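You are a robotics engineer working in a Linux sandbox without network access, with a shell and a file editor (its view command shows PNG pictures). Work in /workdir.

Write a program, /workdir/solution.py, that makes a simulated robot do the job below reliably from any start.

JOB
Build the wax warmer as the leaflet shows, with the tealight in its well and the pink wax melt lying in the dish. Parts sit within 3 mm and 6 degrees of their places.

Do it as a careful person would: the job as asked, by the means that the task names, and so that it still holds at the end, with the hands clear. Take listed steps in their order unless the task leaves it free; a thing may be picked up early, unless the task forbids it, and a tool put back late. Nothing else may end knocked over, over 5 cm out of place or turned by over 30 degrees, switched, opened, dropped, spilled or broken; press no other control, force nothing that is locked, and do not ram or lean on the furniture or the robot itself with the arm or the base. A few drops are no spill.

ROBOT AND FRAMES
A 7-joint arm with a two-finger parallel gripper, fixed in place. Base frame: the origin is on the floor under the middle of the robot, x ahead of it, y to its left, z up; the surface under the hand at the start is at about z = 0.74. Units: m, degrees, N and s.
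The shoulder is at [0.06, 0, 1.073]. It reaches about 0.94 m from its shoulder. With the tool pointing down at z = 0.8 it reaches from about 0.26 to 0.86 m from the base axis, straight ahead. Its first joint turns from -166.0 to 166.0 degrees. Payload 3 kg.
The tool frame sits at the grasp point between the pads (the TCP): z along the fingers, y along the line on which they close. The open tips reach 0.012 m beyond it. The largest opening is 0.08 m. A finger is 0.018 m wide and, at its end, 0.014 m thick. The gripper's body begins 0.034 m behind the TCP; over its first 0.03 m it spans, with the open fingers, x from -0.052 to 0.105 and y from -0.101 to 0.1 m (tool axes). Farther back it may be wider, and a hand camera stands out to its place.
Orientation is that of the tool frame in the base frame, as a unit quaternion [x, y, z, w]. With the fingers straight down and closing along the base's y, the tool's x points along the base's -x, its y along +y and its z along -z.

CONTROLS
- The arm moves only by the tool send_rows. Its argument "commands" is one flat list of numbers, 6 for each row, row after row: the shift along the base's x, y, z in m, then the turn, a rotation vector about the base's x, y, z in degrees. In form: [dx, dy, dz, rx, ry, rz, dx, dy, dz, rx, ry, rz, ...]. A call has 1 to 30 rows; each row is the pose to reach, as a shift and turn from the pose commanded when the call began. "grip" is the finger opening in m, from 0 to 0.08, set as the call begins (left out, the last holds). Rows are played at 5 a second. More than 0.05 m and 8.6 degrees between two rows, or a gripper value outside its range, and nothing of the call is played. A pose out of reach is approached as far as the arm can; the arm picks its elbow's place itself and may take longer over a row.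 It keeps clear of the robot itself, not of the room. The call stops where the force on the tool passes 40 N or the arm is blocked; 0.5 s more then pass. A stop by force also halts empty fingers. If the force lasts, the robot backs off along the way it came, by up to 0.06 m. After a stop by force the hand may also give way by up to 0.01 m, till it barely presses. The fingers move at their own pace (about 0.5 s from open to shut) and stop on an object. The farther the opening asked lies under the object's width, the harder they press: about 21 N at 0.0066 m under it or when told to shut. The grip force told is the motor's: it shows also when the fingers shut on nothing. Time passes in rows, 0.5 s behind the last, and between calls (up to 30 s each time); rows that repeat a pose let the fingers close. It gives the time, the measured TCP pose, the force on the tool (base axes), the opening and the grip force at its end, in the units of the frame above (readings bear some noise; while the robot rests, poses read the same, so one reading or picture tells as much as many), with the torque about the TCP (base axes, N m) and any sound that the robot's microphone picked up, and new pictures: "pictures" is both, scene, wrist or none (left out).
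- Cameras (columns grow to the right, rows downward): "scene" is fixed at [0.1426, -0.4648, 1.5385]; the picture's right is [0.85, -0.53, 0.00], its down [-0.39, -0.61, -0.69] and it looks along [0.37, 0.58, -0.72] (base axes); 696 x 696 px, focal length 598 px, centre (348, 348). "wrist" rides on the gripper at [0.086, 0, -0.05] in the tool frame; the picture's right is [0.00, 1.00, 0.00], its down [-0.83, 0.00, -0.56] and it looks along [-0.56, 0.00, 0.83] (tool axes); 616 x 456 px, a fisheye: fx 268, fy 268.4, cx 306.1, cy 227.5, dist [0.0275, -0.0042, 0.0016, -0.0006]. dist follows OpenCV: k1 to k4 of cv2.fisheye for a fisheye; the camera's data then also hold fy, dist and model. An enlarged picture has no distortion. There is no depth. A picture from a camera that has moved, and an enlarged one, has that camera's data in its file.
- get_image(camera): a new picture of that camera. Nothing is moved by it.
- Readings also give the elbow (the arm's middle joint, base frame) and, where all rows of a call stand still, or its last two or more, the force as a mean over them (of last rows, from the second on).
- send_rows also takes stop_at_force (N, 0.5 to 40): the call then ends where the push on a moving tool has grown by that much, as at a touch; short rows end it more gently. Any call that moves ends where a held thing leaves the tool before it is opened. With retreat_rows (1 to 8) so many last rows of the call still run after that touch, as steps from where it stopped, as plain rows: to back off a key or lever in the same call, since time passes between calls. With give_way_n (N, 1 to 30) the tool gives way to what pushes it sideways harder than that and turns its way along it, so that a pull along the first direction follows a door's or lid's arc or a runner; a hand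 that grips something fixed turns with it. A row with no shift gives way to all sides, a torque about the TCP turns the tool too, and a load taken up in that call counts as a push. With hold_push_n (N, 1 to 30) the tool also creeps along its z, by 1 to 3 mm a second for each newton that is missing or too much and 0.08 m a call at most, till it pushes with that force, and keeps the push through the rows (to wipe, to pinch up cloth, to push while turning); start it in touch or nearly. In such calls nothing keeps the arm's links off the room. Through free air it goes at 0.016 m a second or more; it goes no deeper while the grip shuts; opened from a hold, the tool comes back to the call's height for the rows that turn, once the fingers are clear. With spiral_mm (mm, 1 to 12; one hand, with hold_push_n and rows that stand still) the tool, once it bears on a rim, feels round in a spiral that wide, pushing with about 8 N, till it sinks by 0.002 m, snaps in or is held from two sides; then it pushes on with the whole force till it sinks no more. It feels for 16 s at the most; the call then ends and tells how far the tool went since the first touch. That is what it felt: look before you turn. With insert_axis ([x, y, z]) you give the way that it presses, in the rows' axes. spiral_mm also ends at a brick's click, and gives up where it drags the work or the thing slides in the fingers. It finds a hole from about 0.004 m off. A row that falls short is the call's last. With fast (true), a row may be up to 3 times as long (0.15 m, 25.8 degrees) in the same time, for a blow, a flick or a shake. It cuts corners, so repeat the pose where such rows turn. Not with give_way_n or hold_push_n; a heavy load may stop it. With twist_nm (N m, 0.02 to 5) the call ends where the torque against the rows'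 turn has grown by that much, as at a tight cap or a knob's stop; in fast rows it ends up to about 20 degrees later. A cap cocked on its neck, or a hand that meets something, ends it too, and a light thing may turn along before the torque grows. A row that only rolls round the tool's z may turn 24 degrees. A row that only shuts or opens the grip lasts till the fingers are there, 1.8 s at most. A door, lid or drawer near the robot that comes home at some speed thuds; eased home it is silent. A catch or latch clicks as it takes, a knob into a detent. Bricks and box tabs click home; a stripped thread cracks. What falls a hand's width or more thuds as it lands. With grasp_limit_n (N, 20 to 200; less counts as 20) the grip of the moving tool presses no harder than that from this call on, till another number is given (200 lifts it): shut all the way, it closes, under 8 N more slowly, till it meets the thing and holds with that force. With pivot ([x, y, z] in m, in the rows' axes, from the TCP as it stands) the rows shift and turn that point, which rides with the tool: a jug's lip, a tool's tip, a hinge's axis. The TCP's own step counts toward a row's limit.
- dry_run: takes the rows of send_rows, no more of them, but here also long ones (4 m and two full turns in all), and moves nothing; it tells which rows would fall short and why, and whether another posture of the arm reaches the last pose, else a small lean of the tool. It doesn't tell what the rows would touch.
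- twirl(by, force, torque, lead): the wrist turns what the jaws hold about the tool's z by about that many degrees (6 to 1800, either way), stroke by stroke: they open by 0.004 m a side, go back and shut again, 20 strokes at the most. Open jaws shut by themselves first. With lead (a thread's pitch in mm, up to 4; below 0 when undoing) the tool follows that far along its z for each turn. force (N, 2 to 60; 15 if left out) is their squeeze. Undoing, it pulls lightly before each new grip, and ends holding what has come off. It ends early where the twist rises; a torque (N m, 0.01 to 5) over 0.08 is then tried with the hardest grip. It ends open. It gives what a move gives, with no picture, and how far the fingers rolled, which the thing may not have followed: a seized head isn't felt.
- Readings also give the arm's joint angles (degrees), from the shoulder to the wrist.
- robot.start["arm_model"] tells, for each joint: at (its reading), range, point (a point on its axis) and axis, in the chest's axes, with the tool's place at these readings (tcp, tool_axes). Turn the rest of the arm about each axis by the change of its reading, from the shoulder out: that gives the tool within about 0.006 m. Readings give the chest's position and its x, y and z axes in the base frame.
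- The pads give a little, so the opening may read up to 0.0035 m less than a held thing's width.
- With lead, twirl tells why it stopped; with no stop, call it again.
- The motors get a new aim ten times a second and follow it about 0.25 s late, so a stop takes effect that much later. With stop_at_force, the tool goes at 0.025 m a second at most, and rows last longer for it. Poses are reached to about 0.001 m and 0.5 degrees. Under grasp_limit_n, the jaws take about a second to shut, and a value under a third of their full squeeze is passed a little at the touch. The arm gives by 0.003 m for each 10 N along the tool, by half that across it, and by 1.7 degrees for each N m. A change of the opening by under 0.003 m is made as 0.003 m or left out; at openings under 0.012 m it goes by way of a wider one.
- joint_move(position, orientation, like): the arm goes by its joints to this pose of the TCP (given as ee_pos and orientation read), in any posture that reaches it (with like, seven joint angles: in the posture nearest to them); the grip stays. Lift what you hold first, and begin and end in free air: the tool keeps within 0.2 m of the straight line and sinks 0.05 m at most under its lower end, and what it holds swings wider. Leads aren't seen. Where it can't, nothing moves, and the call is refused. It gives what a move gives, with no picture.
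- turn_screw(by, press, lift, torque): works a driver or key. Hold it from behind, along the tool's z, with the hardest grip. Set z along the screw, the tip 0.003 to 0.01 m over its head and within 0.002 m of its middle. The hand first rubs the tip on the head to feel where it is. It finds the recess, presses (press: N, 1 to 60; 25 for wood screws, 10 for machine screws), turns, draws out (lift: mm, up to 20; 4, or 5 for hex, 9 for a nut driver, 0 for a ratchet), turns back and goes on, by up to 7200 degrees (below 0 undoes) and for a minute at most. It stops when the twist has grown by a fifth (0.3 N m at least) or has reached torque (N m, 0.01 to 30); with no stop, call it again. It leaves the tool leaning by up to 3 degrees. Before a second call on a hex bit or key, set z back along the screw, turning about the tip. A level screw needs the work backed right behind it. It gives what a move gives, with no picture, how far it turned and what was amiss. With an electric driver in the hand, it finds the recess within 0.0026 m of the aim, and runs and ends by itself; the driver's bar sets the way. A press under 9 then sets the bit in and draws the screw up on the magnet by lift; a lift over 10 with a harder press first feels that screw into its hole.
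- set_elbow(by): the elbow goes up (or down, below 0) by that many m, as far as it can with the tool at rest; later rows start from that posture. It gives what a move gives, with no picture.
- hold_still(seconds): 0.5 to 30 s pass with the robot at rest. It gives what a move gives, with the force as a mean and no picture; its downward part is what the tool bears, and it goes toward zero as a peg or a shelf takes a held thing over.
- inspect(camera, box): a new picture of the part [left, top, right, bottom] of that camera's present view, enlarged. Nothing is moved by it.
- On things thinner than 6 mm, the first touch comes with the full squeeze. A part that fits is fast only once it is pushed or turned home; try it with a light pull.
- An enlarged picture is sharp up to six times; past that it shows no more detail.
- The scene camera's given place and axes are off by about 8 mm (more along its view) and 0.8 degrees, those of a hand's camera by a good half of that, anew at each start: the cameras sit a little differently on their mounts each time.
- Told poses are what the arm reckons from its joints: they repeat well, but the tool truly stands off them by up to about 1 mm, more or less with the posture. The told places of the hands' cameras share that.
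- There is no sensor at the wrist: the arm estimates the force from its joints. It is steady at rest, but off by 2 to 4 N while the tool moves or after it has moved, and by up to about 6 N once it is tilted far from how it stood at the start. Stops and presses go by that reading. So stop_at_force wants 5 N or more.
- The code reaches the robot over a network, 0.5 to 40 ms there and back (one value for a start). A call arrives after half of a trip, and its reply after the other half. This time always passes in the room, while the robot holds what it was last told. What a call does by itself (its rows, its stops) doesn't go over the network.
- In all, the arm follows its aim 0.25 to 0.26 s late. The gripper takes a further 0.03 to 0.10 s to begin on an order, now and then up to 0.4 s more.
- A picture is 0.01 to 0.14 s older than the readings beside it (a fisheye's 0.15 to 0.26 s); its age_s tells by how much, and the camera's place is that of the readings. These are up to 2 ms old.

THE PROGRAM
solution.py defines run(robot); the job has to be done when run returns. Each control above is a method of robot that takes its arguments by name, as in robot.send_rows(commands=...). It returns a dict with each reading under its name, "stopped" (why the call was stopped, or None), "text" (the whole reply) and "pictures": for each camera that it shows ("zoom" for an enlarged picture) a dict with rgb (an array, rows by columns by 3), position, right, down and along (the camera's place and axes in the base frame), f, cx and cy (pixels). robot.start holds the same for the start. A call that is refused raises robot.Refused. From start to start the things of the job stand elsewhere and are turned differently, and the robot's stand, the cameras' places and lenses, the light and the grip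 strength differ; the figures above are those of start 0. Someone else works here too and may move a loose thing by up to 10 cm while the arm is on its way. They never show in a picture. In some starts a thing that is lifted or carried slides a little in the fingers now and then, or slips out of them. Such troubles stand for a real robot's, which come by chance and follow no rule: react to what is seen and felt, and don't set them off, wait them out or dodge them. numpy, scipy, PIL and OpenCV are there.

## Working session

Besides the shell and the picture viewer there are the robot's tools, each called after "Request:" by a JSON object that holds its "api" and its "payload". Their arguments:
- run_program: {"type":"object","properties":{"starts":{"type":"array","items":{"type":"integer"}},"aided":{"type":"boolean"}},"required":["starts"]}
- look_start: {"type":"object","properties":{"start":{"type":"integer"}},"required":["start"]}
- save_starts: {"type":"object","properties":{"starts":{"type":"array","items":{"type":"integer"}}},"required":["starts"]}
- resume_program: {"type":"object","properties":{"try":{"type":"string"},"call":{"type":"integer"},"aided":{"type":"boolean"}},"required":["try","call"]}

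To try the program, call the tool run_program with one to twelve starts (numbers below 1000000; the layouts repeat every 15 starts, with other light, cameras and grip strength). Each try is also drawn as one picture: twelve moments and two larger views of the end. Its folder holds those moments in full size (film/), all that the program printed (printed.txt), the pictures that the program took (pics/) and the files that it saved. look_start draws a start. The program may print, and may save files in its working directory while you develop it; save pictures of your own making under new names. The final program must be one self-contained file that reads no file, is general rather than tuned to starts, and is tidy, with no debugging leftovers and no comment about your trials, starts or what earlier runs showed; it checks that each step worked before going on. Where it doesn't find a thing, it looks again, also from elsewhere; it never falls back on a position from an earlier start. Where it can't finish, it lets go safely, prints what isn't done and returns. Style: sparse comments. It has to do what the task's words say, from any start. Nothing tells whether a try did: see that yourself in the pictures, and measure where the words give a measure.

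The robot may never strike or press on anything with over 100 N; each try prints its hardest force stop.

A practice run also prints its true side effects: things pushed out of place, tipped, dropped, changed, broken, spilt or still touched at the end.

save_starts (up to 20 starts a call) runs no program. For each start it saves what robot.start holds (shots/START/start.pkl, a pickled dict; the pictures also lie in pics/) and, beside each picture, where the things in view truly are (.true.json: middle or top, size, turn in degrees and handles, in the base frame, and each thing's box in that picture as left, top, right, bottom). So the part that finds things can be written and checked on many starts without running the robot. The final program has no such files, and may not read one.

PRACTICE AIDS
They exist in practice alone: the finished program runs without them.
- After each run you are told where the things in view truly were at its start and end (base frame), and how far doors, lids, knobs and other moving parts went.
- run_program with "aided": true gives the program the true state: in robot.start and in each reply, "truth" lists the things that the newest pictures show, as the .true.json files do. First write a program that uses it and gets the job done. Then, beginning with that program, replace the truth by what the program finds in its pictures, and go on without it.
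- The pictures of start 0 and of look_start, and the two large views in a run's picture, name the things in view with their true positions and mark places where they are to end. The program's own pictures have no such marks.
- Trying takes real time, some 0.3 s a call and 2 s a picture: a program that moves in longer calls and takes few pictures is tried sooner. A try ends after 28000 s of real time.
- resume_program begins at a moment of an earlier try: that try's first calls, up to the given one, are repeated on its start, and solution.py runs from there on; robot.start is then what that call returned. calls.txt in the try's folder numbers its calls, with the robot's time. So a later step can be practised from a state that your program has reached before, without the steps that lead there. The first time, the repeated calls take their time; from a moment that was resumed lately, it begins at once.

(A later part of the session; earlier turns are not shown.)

```bash
cd /workdir && cat src/a_geometry.py src/d_arm.py src/e_eyes.py
```

```text
"""Builds the wax warmer: tealight, three posts, ring, dish, wax melt, in the leaflet's order."""
import copy
import itertools
from collections import namedtuple
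from contextlib import suppress

import cv2
import numpy as np
from numpy.linalg import inv, norm
from scipy.optimize import least_squares, minimize
from scipy.spatial.transform import Rotation

# Lengths are in m, angles in degrees. A part's frame sits in the middle of its underside, z up.
TABLE = 0.74
FOOT_R, FOOT_H, WELL_R, WELL_DEPTH = 0.065, 0.022, 0.0196, 0.006
HOLE_CIRCLE, HOLE_R, HOLE_DEPTH = 0.046, 0.0061, 0.015
POST_R, POST_SHOULDER, POST_H = 0.006, 0.077, 0.085
RING_R, RING_BORE, RING_H, RING_HOLE_R = 0.057, 0.0317, 0.006, 0.0044
REST_L, REST_H, RAIL_W, RAIL_OFFSET = 0.12, 0.012, 0.01, 0.03
TEALIGHT_R, TEALIGHT_H, WAX_R = 0.019, 0.016, 0.0182
MELT_R, MELT_H = 0.017, 0.017
DISH_R, DISH_BORE, DISH_H, DISH_SEAT, DISH_FLOOR, DISH_FLARE = 0.0417, 0.0379, 0.0285, 0.009, 0.0115, 15.0
HOLDER_SIZE, HOLDER_PITCH, HOLDER_DEPTH = (0.14, 0.045, 0.022), 0.045, 0.016
LEAFLET_W, LEAFLET_L, LEAFLET_LEAN, LEAFLET_DEPTH = 0.42, 0.305, 60.0, 0.2
FINGER_TIP = 0.012
UP = np.array([0.0, 0.0, 1.0])

# Outer shapes as (radius, height) pairs.
PROFILES = {
    'foot': [(FOOT_R, 0), (FOOT_R, FOOT_H)],
    'tealight': [(TEALIGHT_R, 0), (TEALIGHT_R, TEALIGHT_H)],
    'post': [(POST_R, 0), (POST_R, POST_SHOULDER), (0.004, 0.082), (0.0023, POST_H)],
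    'ring': [(RING_R, 0), (RING_R, RING_H)],
    'dish': [(0.031, 0), (0.0358, 0.007), (DISH_R, DISH_H - 0.001), (DISH_R - 0.0006, DISH_H)],
    'melt': [(MELT_R, 0), (MELT_R, MELT_H)],
}


def ramp(x, low, high):
    return np.clip((x - low) / (high - low), 0, 1)


def unit(v):
    return v / np.maximum(norm(v, axis=-1, keepdims=True), 1e-12)


def wrap(angle, period=360.0):
    return (angle + period / 2) % period - period / 2


def heading(angle):
    a = np.radians(angle)
    return np.stack([np.cos(a), np.sin(a), np.zeros_like(a)], -1)


def azimuth(v):
    return np.degrees(np.arctan2(v[..., 1], v[..., 0]))


def pose(p=(0, 0, 0), R=np.eye(3)):
    T = np.eye(4)
    T[:3, :3], T[:3, 3] = R, p
    return T


def shift(x=0.0, y=0.0, z=0.0):
    return pose((x, y, z))


def turn(axis, angle):
    return pose(R=Rotation.from_euler(axis, angle, degrees=True).as_matrix())


def nudge(x):
    return pose(x[:3], Rotation.from_rotvec(x[3:6], degrees=True).as_matrix())


def upright(p, yaw=0.0):
    return pose(p) @ turn('z', yaw)


def pointing(axis):
    return pose(R=rotation_between(UP, axis).as_matrix())


def at_height(T, z):
    return shift(z=z - T[2, 3]) @ T


def apply(T, points):
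    return np.asarray(points) @ T[:3, :3].T + T[:3, 3]


def place_of(T):
    return T[..., :3, 3]


def yaw_of(T):
    return float(azimuth(T[:3, 0]))


def lean_of(T):
    return float(np.degrees(np.arccos(np.clip(T[2, 2], -1, 1))))


def gap(A, B):
    return float(norm(place_of(A) - place_of(B)))


def rotation_between(a, b):
    axis = np.cross(a, b)
    return Rotation.from_rotvec(unit(axis) * np.arctan2(norm(axis), a @ b))


def circle(radius, z, n=48):
    return heading(np.arange(n) * 360.0 / n) * radius + UP * z


def solid(profile, n=48):
    return np.vstack([circle(r, z, n) for r, z in profile])


def box(xs, ys, zs, step=1.0):
    """Points on the faces of a box."""
    axes = [np.linspace(a, b, int(np.ceil(abs(b - a) / step)) + 1) for a, b in (xs, ys, zs)]
    points = np.stack(np.meshgrid(*axes), -1).reshape(-1, 3)
    return points[np.any((points == points.min(0)) | (points == points.max(0)), axis=1)]


def kind(name):
    return name.rstrip('123')


def body_of(name, T):
    if name in ('holder', 'rest'):
        x, y, z = HOLDER_SIZE if name == 'holder' else (REST_L, 2 * RAIL_OFFSET + RAIL_W, REST_H)
        return apply(T, box((-x / 2, x / 2), (-y / 2, y / 2), (0, z)))
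    return apply(T, solid(PROFILES[kind(name)], 24))


def half_height(name):
    return body_of(name, np.eye(4))[:, 2].max() / 2


def middle_of(name, T):
    return apply(T, UP * half_height(name))


def end_for_end(name, T):
    return T @ shift(z=2 * half_height(name)) @ turn('y', 180)


def bottom_of(name, T):
    return float(body_of(name, T)[:, 2].min())


def top_of(name, T):
    return float(body_of(name, T)[:, 2].max())


def hole_places(z):
    return heading(np.arange(3) * 120.0) * HOLE_CIRCLE + UP * z


def slot_places():
    return np.array([[i * HOLDER_PITCH, 0, HOLDER_SIZE[2] - HOLDER_DEPTH] for i in (-1, 0, 1)])


def finger_blocks(opening, step=1.0):
    inner = opening / 2
    return [box((-x, x), (side * (inner + y0), side * (inner + y1)), zs, step) for side in (-1, 1)
            for x, y0, y1, zs in ((0.009, 0, 0.014, (-0.008, FINGER_TIP)),
                                  (0.010, 0.005, 0.021, (-0.018, -0.006)),
                                  (0.0105, 0.003, 0.027, (-0.04, -0.018)))]


def leaflet_points(u, s):
    """Places on the printed face, in the frame at the middle of its lower edge (y points back)."""
    u, s = np.broadcast_arrays(np.asarray(u, float), np.asarray(s, float))
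    lean = np.radians(LEAFLET_LEAN)
    return np.stack([u, s * np.cos(lean), s * np.sin(lean)], -1)


class Trouble(Exception):
    """A step did not work; it may be tried again."""


class Dropped(Trouble):
    """The load left the fingers."""


class Blocked(Trouble):
    """The arm was stopped on its way."""


class Hemmed(Trouble):
    """There is no room to take a part where it lies."""


class Missed(Trouble):
    """Taking or setting down did not work in this pose of the tool."""

    def __init__(self, message, tool):
        super().__init__(message)
        self.tool = tool


DOWN = pose(R=np.diag([-1.0, 1.0, -1.0]))


def tilted(tilt):
    """The tool pointing down; a positive tilt lowers the camera's side."""
    return turn('y', -tilt) @ DOWN


def tip_depth(tilt):
    return FINGER_TIP * np.cos(np.radians(tilt)) + 0.009 * abs(np.sin(np.radians(tilt)))


def pad_frame(tool):
    """The middle of the pads, turned about their closing line so that z points down."""
    return tool @ shift(z=0.004) @ turn('y', np.degrees(np.arctan2(-tool[2, 0], -tool[2, 2])))


def spun(angles):
    return np.array([turn('z', a) for a in angles])


def turn_size(A, B):
    return np.degrees(np.arccos(np.clip((np.sum(A[..., :3, :3] * B[..., :3, :3], (-2, -1)) - 1) / 2, -1, 1)))


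class Arm:
    def __init__(self, robot):
        self.robot = robot
        self.note(robot.start)
        self.aim = self.tool
        self.least_width = None
        model = robot.start['arm_model']
        points, axes = np.array(model['point']), np.array(model['axis'])
        self.shoulder = np.array(robot.start['chest position']) + points[0]
        self.upper, self.fore = norm(points[3] - points[0]), norm(points[4] - points[3])
        self.crook = np.arccos(unit(points[4] - points[3]) @ unit(axes[4]))
        to_tool = np.array(model['tcp']) - points[4]
        self.drop = to_tool @ model['tool_axes'][2]
        self.offset = np.sqrt(to_tool @ to_tool - self.drop ** 2)
        self.roll_range = model['range'][6]

    def note(self, reading):
        self.reading = reading
        self.tool = pose(reading['ee_pos'], Rotation.from_quat(reading['orientation']).as_matrix())
        self.opening = reading['grip_width']

    @property
    def roll(self):
        return float(self.posture(self.aim)[3])

    def posture(self, tools):
        """With the elbow up: how stretched the arm is, and about the angles of its last three joints."""
        z = tools[..., :3, 2]
        knuckle = place_of(tools) - z * self.drop
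        outward = unit((knuckle - self.shoulder) * [1, 1, 0])
        forearm = outward
        for _ in range(5):
            back = -unit(forearm - z * np.sum(forearm * z, -1, keepdims=True))
            span = knuckle + back * self.offset - self.shoulder
            length = norm(span, axis=-1, keepdims=True)
            along = span / length
            below = unit(along * along[..., 2:] - UP)
            cosine = (length ** 2 + self.fore ** 2 - self.upper ** 2) / (2 * length * self.fore)
            angle = np.arccos(np.clip(cosine, -1, 1)) + self.crook
            forearm = along * np.cos(angle) + below * np.sin(angle)
        bend = unit(z - forearm * np.sum(forearm * z, -1, keepdims=True))
        swivel = np.degrees(np.arccos(np.clip(np.sum(bend * (below * np.cos(angle) - along * np.sin(angle)), -1), -1, 1)))
        flex = np.degrees(np.arccos(np.clip(np.sum(forearm * z, -1), -1, 1)))
        x = tools[..., :3, 0]
        roll = np.degrees(np.arctan2(np.sum(np.cross(back, x) * z, -1), np.sum(back * x, -1)))
        middle = np.mean(self.roll_range)
        return length[..., 0] / (self.upper + self.fore), swivel, flex, middle + wrap(roll - middle)

    def strain(self, tools):
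        """How awkward these poses are for the arm; infinite where it cannot take them."""
        stretch, swivel, flex, roll = self.posture(tools)
        spare = np.minimum(roll - self.roll_range[0], self.roll_range[1] - roll)
        cost = (6 * ramp(stretch, 0.955, 0.993) ** 2 + 3 * (1 - ramp(spare, 8, 35)) + abs(roll) / 200
                + 3 * (1 - ramp(flex, 5, 18)) + 3 * ramp(swivel, 50, 130))
        return np.where((stretch < 0.993) & (stretch > 0.4) & (spare > 8) & (swivel < 130), cost, np.inf)

    def line(self, start, goal):
        """Closely spaced poses to the goal, turning the way that the last joint allows."""
        swings = [rotation_between(-UP, T[:3, 2]) for T in (start, goal)]
        yaws = [azimuth(-s.inv().apply(T[:3, 0])) for s, T in zip(swings, (start, goal))]
        rolls = self.posture(np.array([start, goal]))[3]
        swept = wrap(azimuth(place_of(goal) - self.shoulder) - azimuth(place_of(start) - self.shoulder))
        expected = swept - (rolls[1] - rolls[0])
        spin = wrap(yaws[1] - yaws[0])
        if abs(spin) > 25:
            spin = expected + wrap(spin - expected)
        a, b = (s.as_rotvec() for s in swings)
        n = int(np.ceil(max(gap(start, goal) / 0.01, (abs(spin) + np.degrees(norm(b - a))) / 4, 1)))
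        t = np.arange(1, n + 1)[:, None] / n
        poses = np.tile(np.eye(4), (n, 1, 1))
        poses[:, :3, 3] = place_of(start) + t * (place_of(goal) - place_of(start))
        poses[:, :3, :3] = (Rotation.from_rotvec(a + t * (b - a))
                            * Rotation.from_euler('z', yaws[0] + t * spin, degrees=True)).as_matrix() @ DOWN[:3, :3]
        return poses

    def send(self, poses, **options):
        """Plays these poses as rows; tells whether the call ran to its end."""
        start, poses = self.aim, np.asarray(poses)
        turns = Rotation.from_matrix(poses[:, :3, :3] @ start[:3, :3].T).as_rotvec(degrees=True)
        rows = np.c_[place_of(poses) - place_of(start), turns]
        self.note(self.robot.send_rows(commands=[round(float(v), 6) for v in rows.ravel()], **options))
        stopped = self.reading['stopped']
        self.aim = poses[-1]
        way = place_of(self.aim) - place_of(start)
        if stopped and "row's line" in stopped and turn_size(start, self.aim) < 1:
            along = unit(way) * ((place_of(self.tool) - place_of(start)) @ unit(way))
            self.aim = pose(place_of(start) + along, start[:3, :3])
        elif stopped or 'hold_push_n' in options or gap(self.tool, self.aim) > 0.004:
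            self.aim = self.tool
        if self.least_width is not None and self.opening < self.least_width:
            self.least_width = None
            raise Dropped('it slipped out of the fingers')
        return not stopped

    def follow(self, path, speed=0.2, **options):
        """Goes along closely spaced poses, starting and ending gently."""
        path = np.concatenate([self.aim[None], path])
        moves = norm(np.diff(place_of(path), axis=0), axis=1) / (speed / 5)
        turns = turn_size(path[1:], path[:-1]) / min(8.0, 50 * speed)
        done = np.r_[0, np.cumsum(np.maximum(np.maximum(moves, turns), 1e-6))]
        n = int(np.ceil(done[-1])) + (2 if done[-1] > 1.5 else 0)
        pace = np.minimum(1, np.minimum(np.arange(1, n + 1), np.arange(n, 0, -1)) / 2.0)
        rows = []
        for mark in np.cumsum(pace) / pace.sum() * done[-1]:
            i = min(np.searchsorted(done, mark), len(done) - 1)
            part = (mark - done[i - 1]) / (done[i] - done[i - 1])
            step = inv(path[i - 1]) @ path[i]
            turned = Rotation.from_matrix(step[:3, :3]).as_rotvec(degrees=True)
            rows.append(path[i - 1] @ nudge(np.r_[place_of(step), turned] * part))
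        if 'stop_at_force' not in options:
            rows += rows[-1:] * 2
        while rows:
            swept = np.cumsum(turn_size(np.array(rows), np.array([self.aim] + rows[:-1])))
            count = min(30, max(1, int(np.searchsorted(swept, 120))))
            if not self.send(rows[:count], **options):
                return False
            rows = rows[count:]
        return True

    def move(self, goal, speed=0.1, **options):
        if not self.follow(self.line(self.aim, goal), speed, **options):
            raise Blocked(self.reading['stopped'])

    def feel(self, goal, force=7.0, speed=0.05):
        """Goes slowly towards the goal, up to a touch; tells how far short it ended."""
        self.follow(self.line(self.aim, goal), speed, stop_at_force=force)
        return gap(goal, self.aim)

    def rise(self, height, speed=0.1):
        self.move(shift(z=height) @ self.aim, speed)

    def rest(self, rows=2, **options):
        self.send([self.aim] * rows, **options)

    def open(self, opening):
        self.least_width = None
        self.rest(2, grip=float(np.clip(opening, 0, 0.08)))

    def shut(self, squeeze=30):
        self.rest(5, grip=0.0, grasp_limit_n=squeeze)


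HAND = np.vstack([
    box((-0.03, 0.03), (-0.101, 0.101), (-0.05, -0.036), 0.01),
    box((-0.032, 0.032), (-0.104, 0.104), (-0.125, -0.06), 0.03),
    box((-0.052, -0.035), (-0.03, 0.03), (-0.1, -0.045), 0.015),
    apply(shift(0.0935, 0, -0.0605) @ turn('y', -34), box((-0.016, 0.016), (-0.016, 0.016), (-0.014, 0.014), 0.011)),
    np.linspace([0.08, 0, -0.075], [0.045, 0, -0.11], 4),
    solid([(0.05, -0.13), (0.06, -0.17), (0.09, -0.2), (0.09, -0.27)], 12),
])


class World:
    """Where things stand, and how much room they leave the hand."""

    def __init__(self):
        self.poses, self.parents = {}, {}
        self.leaflet = None
        self.held = None

    def put(self, name, T):
        if name in self.poses:
            change = T @ inv(self.poses[name])
            for child in [c for c, parent in self.parents.items() if parent == name]:
                self.poses[child] = change @ self.poses[child]
        self.poses[name] = T

    def attach(self, name, T, parent):
        self.poses[name], self.parents[name] = T, parent

    def forget(self, name):
        self.poses.pop(name, None)
        self.parents.pop(name, None)

    def columns(self):
        """Upright cylinders that enclose the things: name, x, y, radius, top."""
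        for name, T in self.poses.items():
            if name == 'rest':
                yield name, T[0, 3], T[1, 3], 0.07, TABLE + REST_H
            elif name == 'holder':
                for p in apply(T, np.linspace([-0.054, 0, 0], [0.054, 0, 0], 5)):
                    yield name, p[0], p[1], 0.028, TABLE + HOLDER_SIZE[2]
            elif kind(name) == 'post' and lean_of(T) > 8:
                for p in apply(T, np.linspace(0.005, POST_H - 0.005, 8)[:, None] * UP):
                    yield name, p[0], p[1], POST_R + 0.001, p[2] + POST_R
            else:
                body = body_of(name, T)
                middle = body.mean(0)
                yield name, middle[0], middle[1], norm((body - middle)[:, :2], axis=1).max(), body[:, 2].max()

    def clearance(self, points, ignoring=None):
        """How far these places are from the nearest thing, seen from above."""
        columns = np.array([column[1:4] for column in self.columns() if column[0] != ignoring])
        apart = (norm(points[..., None, :2] - columns[:, :2], axis=-1) - columns[:, 2]).min(-1)
        if self.leaflet is not None:
            p = apply(inv(self.leaflet), points)
            apart = np.minimum(apart, np.maximum(-p[..., 1], abs(p[..., 0]) - LEAFLET_W / 2))
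        return apart

    def tallest(self, start, goal):
        """The highest top near the way between two poses."""
        way = np.linspace(start[:2, 3], goal[:2, 3], 20)
        return max([top for _, x, y, radius, top in self.columns() if norm(way - [x, y], axis=1).min() < radius + 0.15],
                   default=TABLE + FOOT_H)

    def fallen(self, name, place):
        """The highest that a part could come to rest if it fell here."""
        reach = PROFILES[kind(name)][-1][0]
        tops = [top for other, x, y, radius, top in self.columns()
                if kind(name) != 'post' and other != name and norm(place[:2] - [x, y]) < radius + reach]
        return upright([place[0], place[1], max(tops, default=TABLE)])

    def hang(self, tool, opening):
        """How far the hand and its load reach below the grasp point."""
        load = [body_of(*self.held)] if self.held else []
        return -float((np.vstack([HAND] + finger_blocks(opening) + load) @ tool[2, :3]).min())

    def room(self, tools, opening, touching=(), load=True):
        """Least distance from the hand to anything; fingers and load may meet the things named in touching."""
        near = finger_blocks(opening, 0.009)
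        if self.held and load:
            near.append(body_of(*self.held))
        local = np.vstack([HAND] + near).astype(np.float32)
        tools = np.asarray(tools, np.float32)
        points = local @ tools[:, :3, :3].swapaxes(1, 2) + tools[:, None, :3, 3]

        def checked(name):
            return points[:, :len(HAND)] if name in touching else points
        room = checked('table')[..., 2].min(1) - TABLE
        low, high = points.min((0, 1)), points.max((0, 1))
        for name, x, y, radius, top in self.columns():
            if max(low[0] - x, x - high[0], low[1] - y, y - high[1]) - radius < 0.05 and low[2] - top < 0.05:
                p = checked(name)
                beside = np.hypot(p[..., 0] - x, p[..., 1] - y) - radius
                room = np.minimum(room, np.maximum(beside, p[..., 2] - top).min(1))
        if self.leaflet is not None:
            p = apply(inv(self.leaflet).astype(np.float32), points)
            c, s, _ = heading(LEAFLET_LEAN)
            outside = np.max([p[..., 2] * c - p[..., 1] * s, abs(p[..., 0]) - LEAFLET_W / 2,
                              p[..., 1] - LEAFLET_DEPTH, p[..., 2] - LEAFLET_L * s], 0)
            room = np.minimum(room, outside.min(1) - 0.004)
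        return np.minimum(room, 0.05)


class Eyes:
    """The cameras, with the correction of the hand camera's mount."""

    def __init__(self, robot, arm):
        self.robot, self.arm = robot, arm
        self.lens = View(robot.start['pictures']['wrist'])
        self.told_mount = inv(arm.tool) @ self.lens.told
        self.mount = np.eye(4)
        self.offset = np.zeros(3)
        self.margin = 0.004
        self.table_colour = None

    @property
    def camera(self):
        return self.arm.tool @ self.told_mount @ self.mount

    def view(self, picture):
        view = View(picture, self.table_colour)
        view.tool = self.arm.tool
        self.correct(view)
        return view.without_hand(view.tool, self.arm.opening, self.margin)

    def correct(self, view):
        view.T = pose(-self.offset) @ view.told @ self.mount

    def wide(self):
        return self.view(self.robot.get_image(camera='wrist')['pictures']['wrist'])

    def scene(self):
        return View(self.robot.get_image(camera='scene')['pictures']['scene'])

    def close_up(self, points, margin=0.008):
        pixels = self.lens.project(points, self.camera)
        border = margin * self.lens.focal[0] / norm(np.mean(points, 0) - place_of(self.camera))
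        middle = (pixels.min(0) + pixels.max(0)) / 2
        half = np.maximum(np.ptp(pixels, axis=0) / 2 + border, 55)
        low, high = np.maximum(middle - half, 0), np.minimum(middle + half, self.lens.size)
        corner = np.maximum(abs(low - self.lens.centre), abs(high - self.lens.centre))
        if np.any(high - low < 50) or norm(corner) > 0.95 * self.lens.focal[0]:
            return self.wide()
        reply = self.robot.inspect(camera='wrist', box=[int(v) for v in np.r_[low, high]])
        return self.view(reply['pictures']['zoom'])

    def calibrate(self, fits):
        """Finds the mount under which several views of the foot agree; gives the foot's pose."""
        tools = np.array([fit.view.tool for fit in fits])
        terms = np.vstack([np.c_[T[:3, :3], np.eye(3, 2)] for T in tools])
        levers = np.array([place_of(fit.view.told) for fit in fits]) - place_of(tools)
        self.offset[:2] = np.linalg.lstsq(terms, levers.ravel(), rcond=None)[0][3:]
        foot = upright(np.r_[fits[-1].T[:2, 3], TABLE], yaw_of(fits[-1].T))
        spread = np.r_[[0.004] * 3, [0.6] * 3, 0.02, 0.02, 0.0005, 5.0, np.tile([0.0004] * 3 + [0.08] * 3, len(fits))]

        def unpack(u):
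            x = u * spread
            return nudge(x[:6]), foot @ upright(x[6:9], x[9]), x[10:].reshape(-1, 6)

        def errors(u):
            mount, T, slack = unpack(u)
            out = [u]
            for fit, s in zip(fits, slack):
                same = T @ turn('z', 120 * round(wrap(yaw_of(fit.T) - yaw_of(T)) / 120))
                error = fit.misfit(same @ nudge(s), pose(-self.offset) @ fit.view.told @ mount)[fit.inliers]
                out.append(error / (0.4 * np.sqrt(len(error) / 30)))
            return np.concatenate(out)
        result = least_squares(errors, np.zeros(len(spread)))
        self.mount, foot, slack = unpack(result.x)
        self.margin = 0.0012
        return foot, float(abs(slack[:, :3]).max())
```

```bash
cd /workdir && cat dev/tail.py dev/rec.sh dev/sum.sh build.sh; ls; ./build.sh "ring dish melt" 2
```

```text
# ---- development tracing ----
import pickle as _pk, sys as _sys, traceback as _tb, time as _time
np.set_printoptions(precision=1, suppress=True, linewidth=200)
_LOG=[]; _FITS=[]; _TRACE=[]; _print=print
def _say(*a): _flush(); _TRACE.append(' '.join(str(x) for x in a))
def print(*a): _say('SAID',*a); _print(*a)
def _mm(T): return '%s lean %.1f yaw %.0f'%(place_of(T)*1e3,lean_of(T),yaw_of(T))
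def _things(r):
    t=r.get('truth')
    return [] if not t else (t['things'] if isinstance(t,dict) else t)
_NAMES={'warmer foot':'foot','tealight':'tealight','dish ring':'ring','wax dish':'dish','wax melt':'melt','post holder':'holder','brass post':'post'}
_H=dict(foot=.022,tealight=.016,ring=.006,dish=.029,melt=.017,holder=.022,post=.085)
def _png(a): return cv2.imencode('.png',np.asarray(a))[1].tobytes()
class _Rec:
    def __init__(s,r): s.r=r; s.start=r.start; s.Refused=r.Refused; s.keep('start',{},r.start); s.truth={t['name']:t for t in _things(r.start)}; s.p=r.start['ee_pos']
    def keep(s,n,k,rep):
        c=dict(rep); c['pictures']={a:dict(p,rgb=_png(p['rgb'])) for a,p in rep.get('pictures',{}).items()}
        for p in rep.get('pictures',{}).values(): p['call']=len(_LOG)
        _LOG.append((n,k,c))
    def __getattr__(s,n):
        f=getattr(s.r,n)
        def g(**k):
            if n=='send_rows' and _HOOK and 'stop_at_force' not in k and len(k['commands'])>=48:
                R=np.reshape(k['commands'],(-1,6)); j=max(1,min(len(R)-3,int(_HOOK.pop()*len(R))))
                f(commands=R[:j].ravel().tolist()); f(commands=(R[j:j+2]-R[j-1]).ravel().tolist(),grip=min(.08,s.w+_OPEN[0])); rep=f(commands=[0.]*18,grip=0.); rep['stopped']='dropped on purpose'; _say('DROP on purpose row',j,len(R))
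            else: rep=f(**k)
            s.keep(n,k,rep); s.w=rep.get('grip_width',.08) if 'grip_width' in rep else getattr(s,'__dict__').get('w',.08)
            for t in _things(rep):
                if t['name']=='brass post' or n=='send_rows': continue
                o=s.truth.get(t['name']); s.truth[t['name']]=t
                if o and (norm(np.subtract(o['centre'],t['centre']))>.003 or abs(wrap(o['yaw']-t['yaw']))>4) and norm(np.subtract(t['centre'],s.p))>.09 and t['name']!='ring rest': _say('  MOVED',t['name'],o['centre'],t['centre'],o['yaw'],t['yaw'],t['tilt'])
            s.p=rep.get('ee_pos',s.p)
            if 'wrist_force' in rep and n not in('inspect','get_image'):
                o={a:b for a,b in k.items() if a not in('commands','insert_axis')}
                ex=[l for l in rep['text'].split('\n') if l.split(':')[0] not in('time','ee_pos','orientation','wrist_force','ft_torque','grip_width','finger_force','joint angles','elbow','chest position','chest axes',"joints allow a turn about the tool's z of") and 'mean' not in l and not l.startswith('truth')]
                _say('  #%d t%.0f %s'%(len(_LOG)-1,rep['time'],'rows%d'%(len(k['commands'])//6) if 'commands' in k else n),o or '',np.array(rep['ee_pos'])*1e3,'F',np.array(rep['wrist_force']),'w%.1f'%(rep['grip_width']*1e3),' | '.join(ex).replace('the force on the tool changed by as much as was asked','force').replace("; the commanded pose now lies on the row's line, as far along as the tool got",'').replace('; the commanded pose is now the measured one','')[:300])
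            return rep
        return g
_view0=View.__init__
def _view(s,picture,*a,**k): _view0(s,picture,*a,**k); s.call=picture.get('call',0)
View.__init__=_view
_fit0=Fit.__init__
def _fit(s,view,model,guess,*a,**k):
    _fit0(s,view,model,guess,*a,**k)
    fr_=_sys._getframe(1); who=fr_.f_code.co_name
    while 'name' not in fr_.f_locals and (fr_.f_code.co_name.startswith('<') or fr_.f_code.co_name in ('fit','best_fit')): fr_=fr_.f_back
    who=fr_.f_code.co_name
    while 'name' not in fr_.f_locals and fr_.f_code.co_name!='calibrate' and fr_.f_back: fr_=fr_.f_back
    nm=kind(fr_.f_locals.get('name','foot'))
    if who=='measure_post_end' and guess[2,3]<.7625: nm='foot'
    fr=a[2] if who=='measure_load' else None
    rel=' d%s'%((place_of(s.T)-place_of(guess))*1e3) if fr is None else ' inhand d%s r%s'%((place_of(inv(fr)@s.T)-place_of(inv(fr)@guess))*1e3,Rotation.from_matrix((inv(fr)@s.T@inv(guess)@fr)[:3,:3]).as_rotvec(degrees=True))
    tr=[t for t in _things(_LOG[view.call][2]) if _NAMES.get(t['name'])==nm]; t=None
    if tr:
        c=apply(s.T,[0,0,_H[nm]/2]); t=min(tr,key=lambda t:norm(c-t['centre'])); rel+=' ERR%s tilt%s'%((c-t['centre'])*1e3,t['tilt'])
        if fr is not None: rel+=' TRUE%s'%((apply(inv(fr),t['centre'])-apply(inv(fr)@guess,[0,0,_H[nm]/2]))*1e3)
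    s.line=('    fit%d @%d %s %s %s q%.2f e%.2f n%d %s%s'%(len(_FITS),view.call,who,nm,'zoom' if view.dist is None else 'wide',s.quality,s.evenness,s.count,_mm(s.T),rel))
    _FITS.append(dict(call=view.call,name=nm,who=who,guess=guess,args=a,kw=k,T=s.T,camera=view.T,free=_png(view.free),colour=view.table_colour,q=s.quality,truth=t,
                      points=np.vstack([e[0] for e in model(apply(inv(s.T),view.eye))]),bad=s.pixels[~s.inliers] if s.count else []))
    _PEND.append(s)
Fit.__init__=_fit
_PEND=[]
def _flush():
    best={}
    for s in _PEND:
        key=(s.view.call,s.line.split()[3],s.line.split()[2]=='measure_load'); n=best.get(key,(0,None))
        best[key]=(n[0]+1,s if n[1] is None or getattr(s,'chosen',0) or (not getattr(n[1],'chosen',0) and (s.evenness>n[1].evenness+.1 if key[2] else s.count>n[1].count+3)) else n[1])
    _PEND.clear()
    for n,s in best.values(): _TRACE.append(s.line+(' x%d'%n if n>1 else ''))
_jf0=joint_fit
def joint_fit(views,model,guess,middle,tolerance):
    n=len(_PEND); m=len(_FITS); r=_jf0(views,model,guess,middle,tolerance); del _PEND[n:]; del _FITS[m:-2]
    c=apply(r[1],[0,0,middle]); tr=[t for v in views for t in _things(_LOG[v.call][2])]; t=min(tr,key=lambda t:norm(c-t['centre'])) if tr else None
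    if r[0]>.5: _say('    joint fit%d %.2f %s'%(len(_FITS)-2,r[0],_mm(r[1])),'' if t is None else '%s ERR%s tilt%s'%(t['name'],(c-t['centre'])*1e3,t['tilt']))
    return r
_tr0=Trouble.__init__
def _tr(s,*a): _tr0(s,*a); _say('TROUBLE',type(s).__name__,*a)
Trouble.__init__=_tr
def _wrap(cls,n):
    f=getattr(cls,n)
    def g(s,*a,**k):
        _say(n,*[x for x in a if isinstance(x,str) or isinstance(x,list) and x and isinstance(x[0],str)])
        r=f(s,*a,**k)
        if n=='take_stock': _say('   ',{a:[int(x) for x in place_of(T)*1e3] for a,T in s.world.poses.items()},'leaflet',None if s.world.leaflet is None else _mm(s.world.leaflet))
        if n=='calibrate': _say('    offset',s.eyes.offset*1e3,'mount',place_of(s.eyes.mount)*1e3,Rotation.from_matrix(s.eyes.mount[:3,:3]).as_rotvec(degrees=True)*10,_mm(s.world.poses['foot']))
        if n=='examine': _say('    examined',r,_mm(s.world.poses[a[0]]) if r else '')
        return r
    setattr(cls,n,g)
for _n in ('survey','take_stock','calibrate','find','pick','line_up','confirm','recover','put_down','examine','push_clear','slide_melt','touch_down'):
    if hasattr(Builder,_n): _wrap(Builder,_n)
_HOOK=[]; _OPEN=[.02]; _DROPS=[]; _RNG=[]
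_pick0=Builder.pick
def _pick(s,name):
    _pick0(s,name)
    if not _RNG: _RNG.append(np.random.default_rng(int(abs(_LOG[0][2]['pictures']['scene']['position'][0])*1e5)+_SEED))
    if name in _DROPS and not askew(s.grip): _DROPS.remove(name); _HOOK.append(_RNG[0].uniform(.25,1)); _OPEN[0]=.04 if name in('dish','ring') else .02
Builder.pick=_pick
_SEED=0
_inst0=Builder.install
def _inst(s,name):
    if 'stop_'+name in _DROPS: raise SystemExit
    _inst0(s,name)
Builder.install=_inst
#DROPS
_build0=Builder.build
def _build(s):
    try: _build0(s)
    except Trouble: raise
    except Exception: _say('CRASH',_tb.format_exc()[-900:]); raise
Builder.build=_build
_run=run
def run(robot):
    t0=_time.process_time()
    try: _run(_Rec(robot))
    except Trouble as e: print('Trouble',e)
    except SystemExit: pass
    except Exception: print(_tb.format_exc()[-600:])
    finally:
        _say('cpu %.0f calls %d'%(_time.process_time()-t0,len(_LOG)))
        if '_REPLAY' in globals(): _print('\n'.join(_TRACE))
        else: _pk.dump((_LOG,_FITS),open('log.pkl','wb')); open('source.txt','w').write(_SOURCE); open('trace.txt','w').write('\n'.join(_TRACE)+'\n')
#!/bin/bash
# recovery digest
for d in "$@"; do for r in /workdir/runs/$d*; do echo "== ${r##*/} $(grep ^cpu $r/trace.txt)"; grep -E "MOVED|CRASH|TROUBLE|SAID|DROP|^survey|^put_down|^push_clear|^slide|^touch|examined|sound|left the|blocked" $r/trace.txt | tail -n +2 | grep -v "Dropped it" | sed 's/  MOVED \(.*\) \[.*\] \(\[.*\]\) [-0-9.]* \(.*\)/  MOVED \1 \2 \3/; s/ on purpose row//; s/    examined/   ex/' | cut -c1-${W:-130} | uniq -c | sed 's/^ *1 //; s/^ *//' | head -${N:-40}; done; done
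#!/bin/bash
for d in "$@"; do for r in /workdir/runs/$d*; do echo "== $r $(grep -c spiral_mm $r/trace.txt) spirals $(grep ^cpu $r/trace.txt)"; grep -E "MOVED|CRASH|TROUBLE|SAID|DROP|^find|^put_down|^push_clear|sound|left the|slid|blocked|short" $r/trace.txt | cut -c1-${W:-170}; done; done
#!/bin/bash
# ./build.sh final | ./build.sh ["part part ..." [seed]]
cd /workdir; cat src/*.py > solution.py
if [ "$1" != final ]; then sed "s/^#DROPS/_DROPS='$1'.split(); _SEED=${2:-0}/" dev/tail.py >> solution.py; python3 - <<'P'
s=open('solution.py').read()
open('solution.py','a').write('\n_SOURCE=%r\n'%s)
P
fi
python3 -c "import ast;ast.parse(open('solution.py').read())" && wc -l solution.py
a.png
b.png
build.sh
dev
e7.npy
m0.png
m1.png
m2.png
pics
runs
shots
show_truth.py
solution.py
src
start0
2163 solution.py
```

Request:
{"api": "run_program", "payload": {"starts": [26,31,32,33,34], "aided": true}}

```text
start 26: the program ran to its end; ended at 444 s after 306 calls; force stops 0; side effects: none; picture: runs/022_start26/film.png
truly, at the start (base frame, m): warmer foot middle [0.469, 0.46, 0.751], turned -60.0 degrees; brass post middle [0.467, 0.631, 0.788], turned -44.0 degrees; brass post middle [0.5, 0.6, 0.788], turned -44.0 degrees; brass post middle [0.532, 0.569, 0.788], turned -44.0 degrees; tealight middle [0.412, 0.786, 0.748], turned -116.0 degrees; dish ring middle [0.62, 0.36, 0.755], turned -42.0 degrees; wax dish middle [0.605, 0.142, 0.755], turned 140.0 degrees; wax melt middle [0.296, 0.423, 0.748], turned -3.0 degrees
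truly, at the end (base frame, m): warmer foot middle [0.469, 0.46, 0.751], turned -60.0 degrees; brass post middle [0.467, 0.631, 0.788], turned -44.0 degrees; brass post middle [0.5, 0.6, 0.788], turned -44.0 degrees; brass post middle [0.501, 0.235, 0.783], turned -116.0 degrees; tealight middle [0.468, 0.46, 0.764], turned -15.0 degrees; dish ring middle [0.62, 0.36, 0.755], turned -42.0 degrees; wax dish middle [0.605, 0.142, 0.755], turned 140.0 degrees; wax melt middle [0.296, 0.423, 0.748], turned -3.0 degrees; ring rest middle [0.62, 0.36, 0.746], turned -62.0 degrees; post holder middle [0.5, 0.6, 0.751], turned -44.0 degrees
Stopped: the post did not go in. Not set in: post1, post2, post3, ring, dish, melt.

start 31: the program ran to its end; ended at 393 s after 274 calls; force stops 0; side effects: none; picture: runs/022_start31/film.png
truly, at the start (base frame, m): warmer foot middle [0.499, 0.612, 0.751], turned -40.0 degrees; brass post middle [0.31, 0.554, 0.788], turned -24.0 degrees; brass post middle [0.351, 0.536, 0.788], turned -24.0 degrees; brass post middle [0.392, 0.517, 0.788], turned -24.0 degrees; tealight middle [0.281, 0.698, 0.748], turned 176.0 degrees; dish ring middle [0.644, 0.466, 0.755], turned 2.0 degrees; wax dish middle [0.766, 0.357, 0.755], turned 133.0 degrees; wax melt middle [0.256, 0.808, 0.748], turned 23.0 degrees; post holder middle [0.351, 0.536, 0.751], turned -24.0 degrees; ring rest middle [0.644, 0.466, 0.746], turned -18.0 degrees
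truly, at the end (base frame, m): warmer foot middle [0.5, 0.612, 0.751], turned -40.0 degrees; brass post middle [0.31, 0.554, 0.788], turned -24.0 degrees; brass post middle [0.351, 0.536, 0.788], turned -24.0 degrees; brass post middle [0.487, 0.638, 0.768], turned 107.0 degrees; tealight middle [0.499, 0.611, 0.764], turned 166.0 degrees; dish ring middle [0.644, 0.466, 0.755], turned 2.0 degrees; wax dish middle [0.766, 0.357, 0.755], turned 133.0 degrees; wax melt middle [0.256, 0.808, 0.748], turned 23.0 degrees; post holder middle [0.351, 0.536, 0.751], turned -24.0 degrees; ring rest middle [0.644, 0.466, 0.746], turned -18.0 degrees; leaflet middle [0.78, 0.734, 0.873], turned -43.0 degrees
Stopped: the post cannot be reached. Not set in: post1, post2, post3, ring, dish, melt.

start 32: the program ran to its end; ended at 460 s after 296 calls; force stops 0; side effects: none; picture: runs/022_start32/film.png
truly, at the start (base frame, m): warmer foot middle [0.319, 0.53, 0.751], turned -140.0 degrees; brass post middle [0.271, 0.796, 0.788], turned -50.0 degrees; brass post middle [0.3, 0.762, 0.788], turned -50.0 degrees; brass post middle [0.328, 0.727, 0.788], turned -50.0 degrees; tealight middle [0.184, 0.727, 0.748], turned 137.0 degrees; dish ring middle [0.5, 0.429, 0.755], turned -24.0 degrees; wax dish middle [0.625, 0.303, 0.755], turned -50.0 degrees; wax melt middle [0.382, 0.662, 0.748], turned -135.0 degrees; post holder middle [0.3, 0.762, 0.751], turned -50.0 degrees
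truly, at the end (base frame, m): warmer foot middle [0.319, 0.53, 0.751], turned -140.0 degrees; brass post middle [0.271, 0.796, 0.788], turned -50.0 degrees; brass post middle [0.3, 0.762, 0.788], turned -50.0 degrees; brass post middle [0.228, 0.658, 0.783], turned -134.0 degrees; tealight middle [0.319, 0.53, 0.764], turned 127.0 degrees; dish ring middle [0.5, 0.429, 0.755], turned -24.0 degrees; wax dish middle [0.625, 0.303, 0.755], turned -50.0 degrees; wax melt middle [0.382, 0.662, 0.748], turned -135.0 degrees; post holder middle [0.3, 0.762, 0.751], turned -50.0 degrees; leaflet middle [0.604, 0.793, 0.873], turned -43.0 degrees; ring rest middle [0.5, 0.429, 0.746], turned -44.0 degrees
Stopped: the post did not go in. Not set in: post1, post2, post3, ring, dish, melt.

start 33: the program ran to its end; ended at 554 s after 385 calls; force stops 0; side effects: none; picture: runs/022_start33/film.png
truly, at the start (base frame, m): warmer foot middle [0.566, 0.191, 0.751], turned 132.0 degrees; brass post middle [0.527, 0.426, 0.788], turned -123.0 degrees; brass post middle [0.503, 0.389, 0.788], turned -123.0 degrees; brass post middle [0.478, 0.351, 0.788], turned -123.0 degrees; tealight middle [0.681, 0.488, 0.748], turned -67.0 degrees; dish ring middle [0.609, -0.002, 0.755], turned -74.0 degrees; wax dish middle [0.58, -0.191, 0.755], turned 6.0 degrees; wax melt middle [0.651, 0.32, 0.748], turned 22.0 degrees; post holder middle [0.503, 0.389, 0.751], turned -123.0 degrees
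truly, at the end (base frame, m): warmer foot middle [0.566, 0.191, 0.751], turned 132.0 degrees; brass post middle [0.527, 0.426, 0.788], turned -123.0 degrees; brass post middle [0.503, 0.389, 0.788], turned -123.0 degrees; brass post middle [0.668, 0.43, 0.783], turned -43.0 degrees; tealight middle [0.566, 0.19, 0.764], turned -27.0 degrees; dish ring middle [0.609, -0.002, 0.755], turned -74.0 degrees; wax dish middle [0.58, -0.191, 0.755], turned 6.0 degrees; wax melt middle [0.651, 0.32, 0.748], turned 22.0 degrees; post holder middle [0.503, 0.389, 0.751], turned -123.0 degrees; leaflet middle [0.891, 0.164, 0.873], turned -90.0 degrees
Stopped: the post did not go in. Not set in: post1, post2, post3, ring, dish, melt.

start 34: the program ran to its end; ended at 451 s after 326 calls; force stops 0; side effects: none; picture: runs/022_start34/film.png
truly, at the start (base frame, m): warmer foot middle [0.558, 0.088, 0.751], turned -4.0 degrees; brass post middle [0.685, 0.293, 0.788], turned -81.0 degrees; brass post middle [0.692, 0.248, 0.788], turned -81.0 degrees; brass post middle [0.699, 0.204, 0.788], turned -81.0 degrees; tealight middle [0.699, 0.014, 0.748], turned 11.0 degrees; dish ring middle [0.52, -0.07, 0.755], turned -74.0 degrees; wax dish middle [0.609, -0.322, 0.755], turned 98.0 degrees; wax melt middle [0.511, 0.232, 0.748], turned -165.0 degrees; post holder middle [0.692, 0.248, 0.751], turned -81.0 degrees
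truly, at the end (base frame, m): warmer foot middle [0.558, 0.088, 0.751], turned -4.0 degrees; brass post middle [0.685, 0.293, 0.788], turned -81.0 degrees; brass post middle [0.692, 0.248, 0.788], turned -81.0 degrees; brass post middle [0.511, -0.001, 0.746], turned 61.0 degrees; tealight middle [0.557, 0.088, 0.764], turned 21.0 degrees; dish ring middle [0.52, -0.07, 0.755], turned -74.0 degrees; wax dish middle [0.609, -0.322, 0.755], turned 98.0 degrees; wax melt middle [0.511, 0.232, 0.748], turned -165.0 degrees; ring rest middle [0.52, -0.07, 0.746], turned -94.0 degrees; post holder middle [0.692, 0.248, 0.751], turned -81.0 degrees; leaflet middle [0.897, 0.02, 0.873], turned -93.0 degrees
Stopped: the post does not sit right. Not set in: post1, post2, post3, ring, dish, melt.
```

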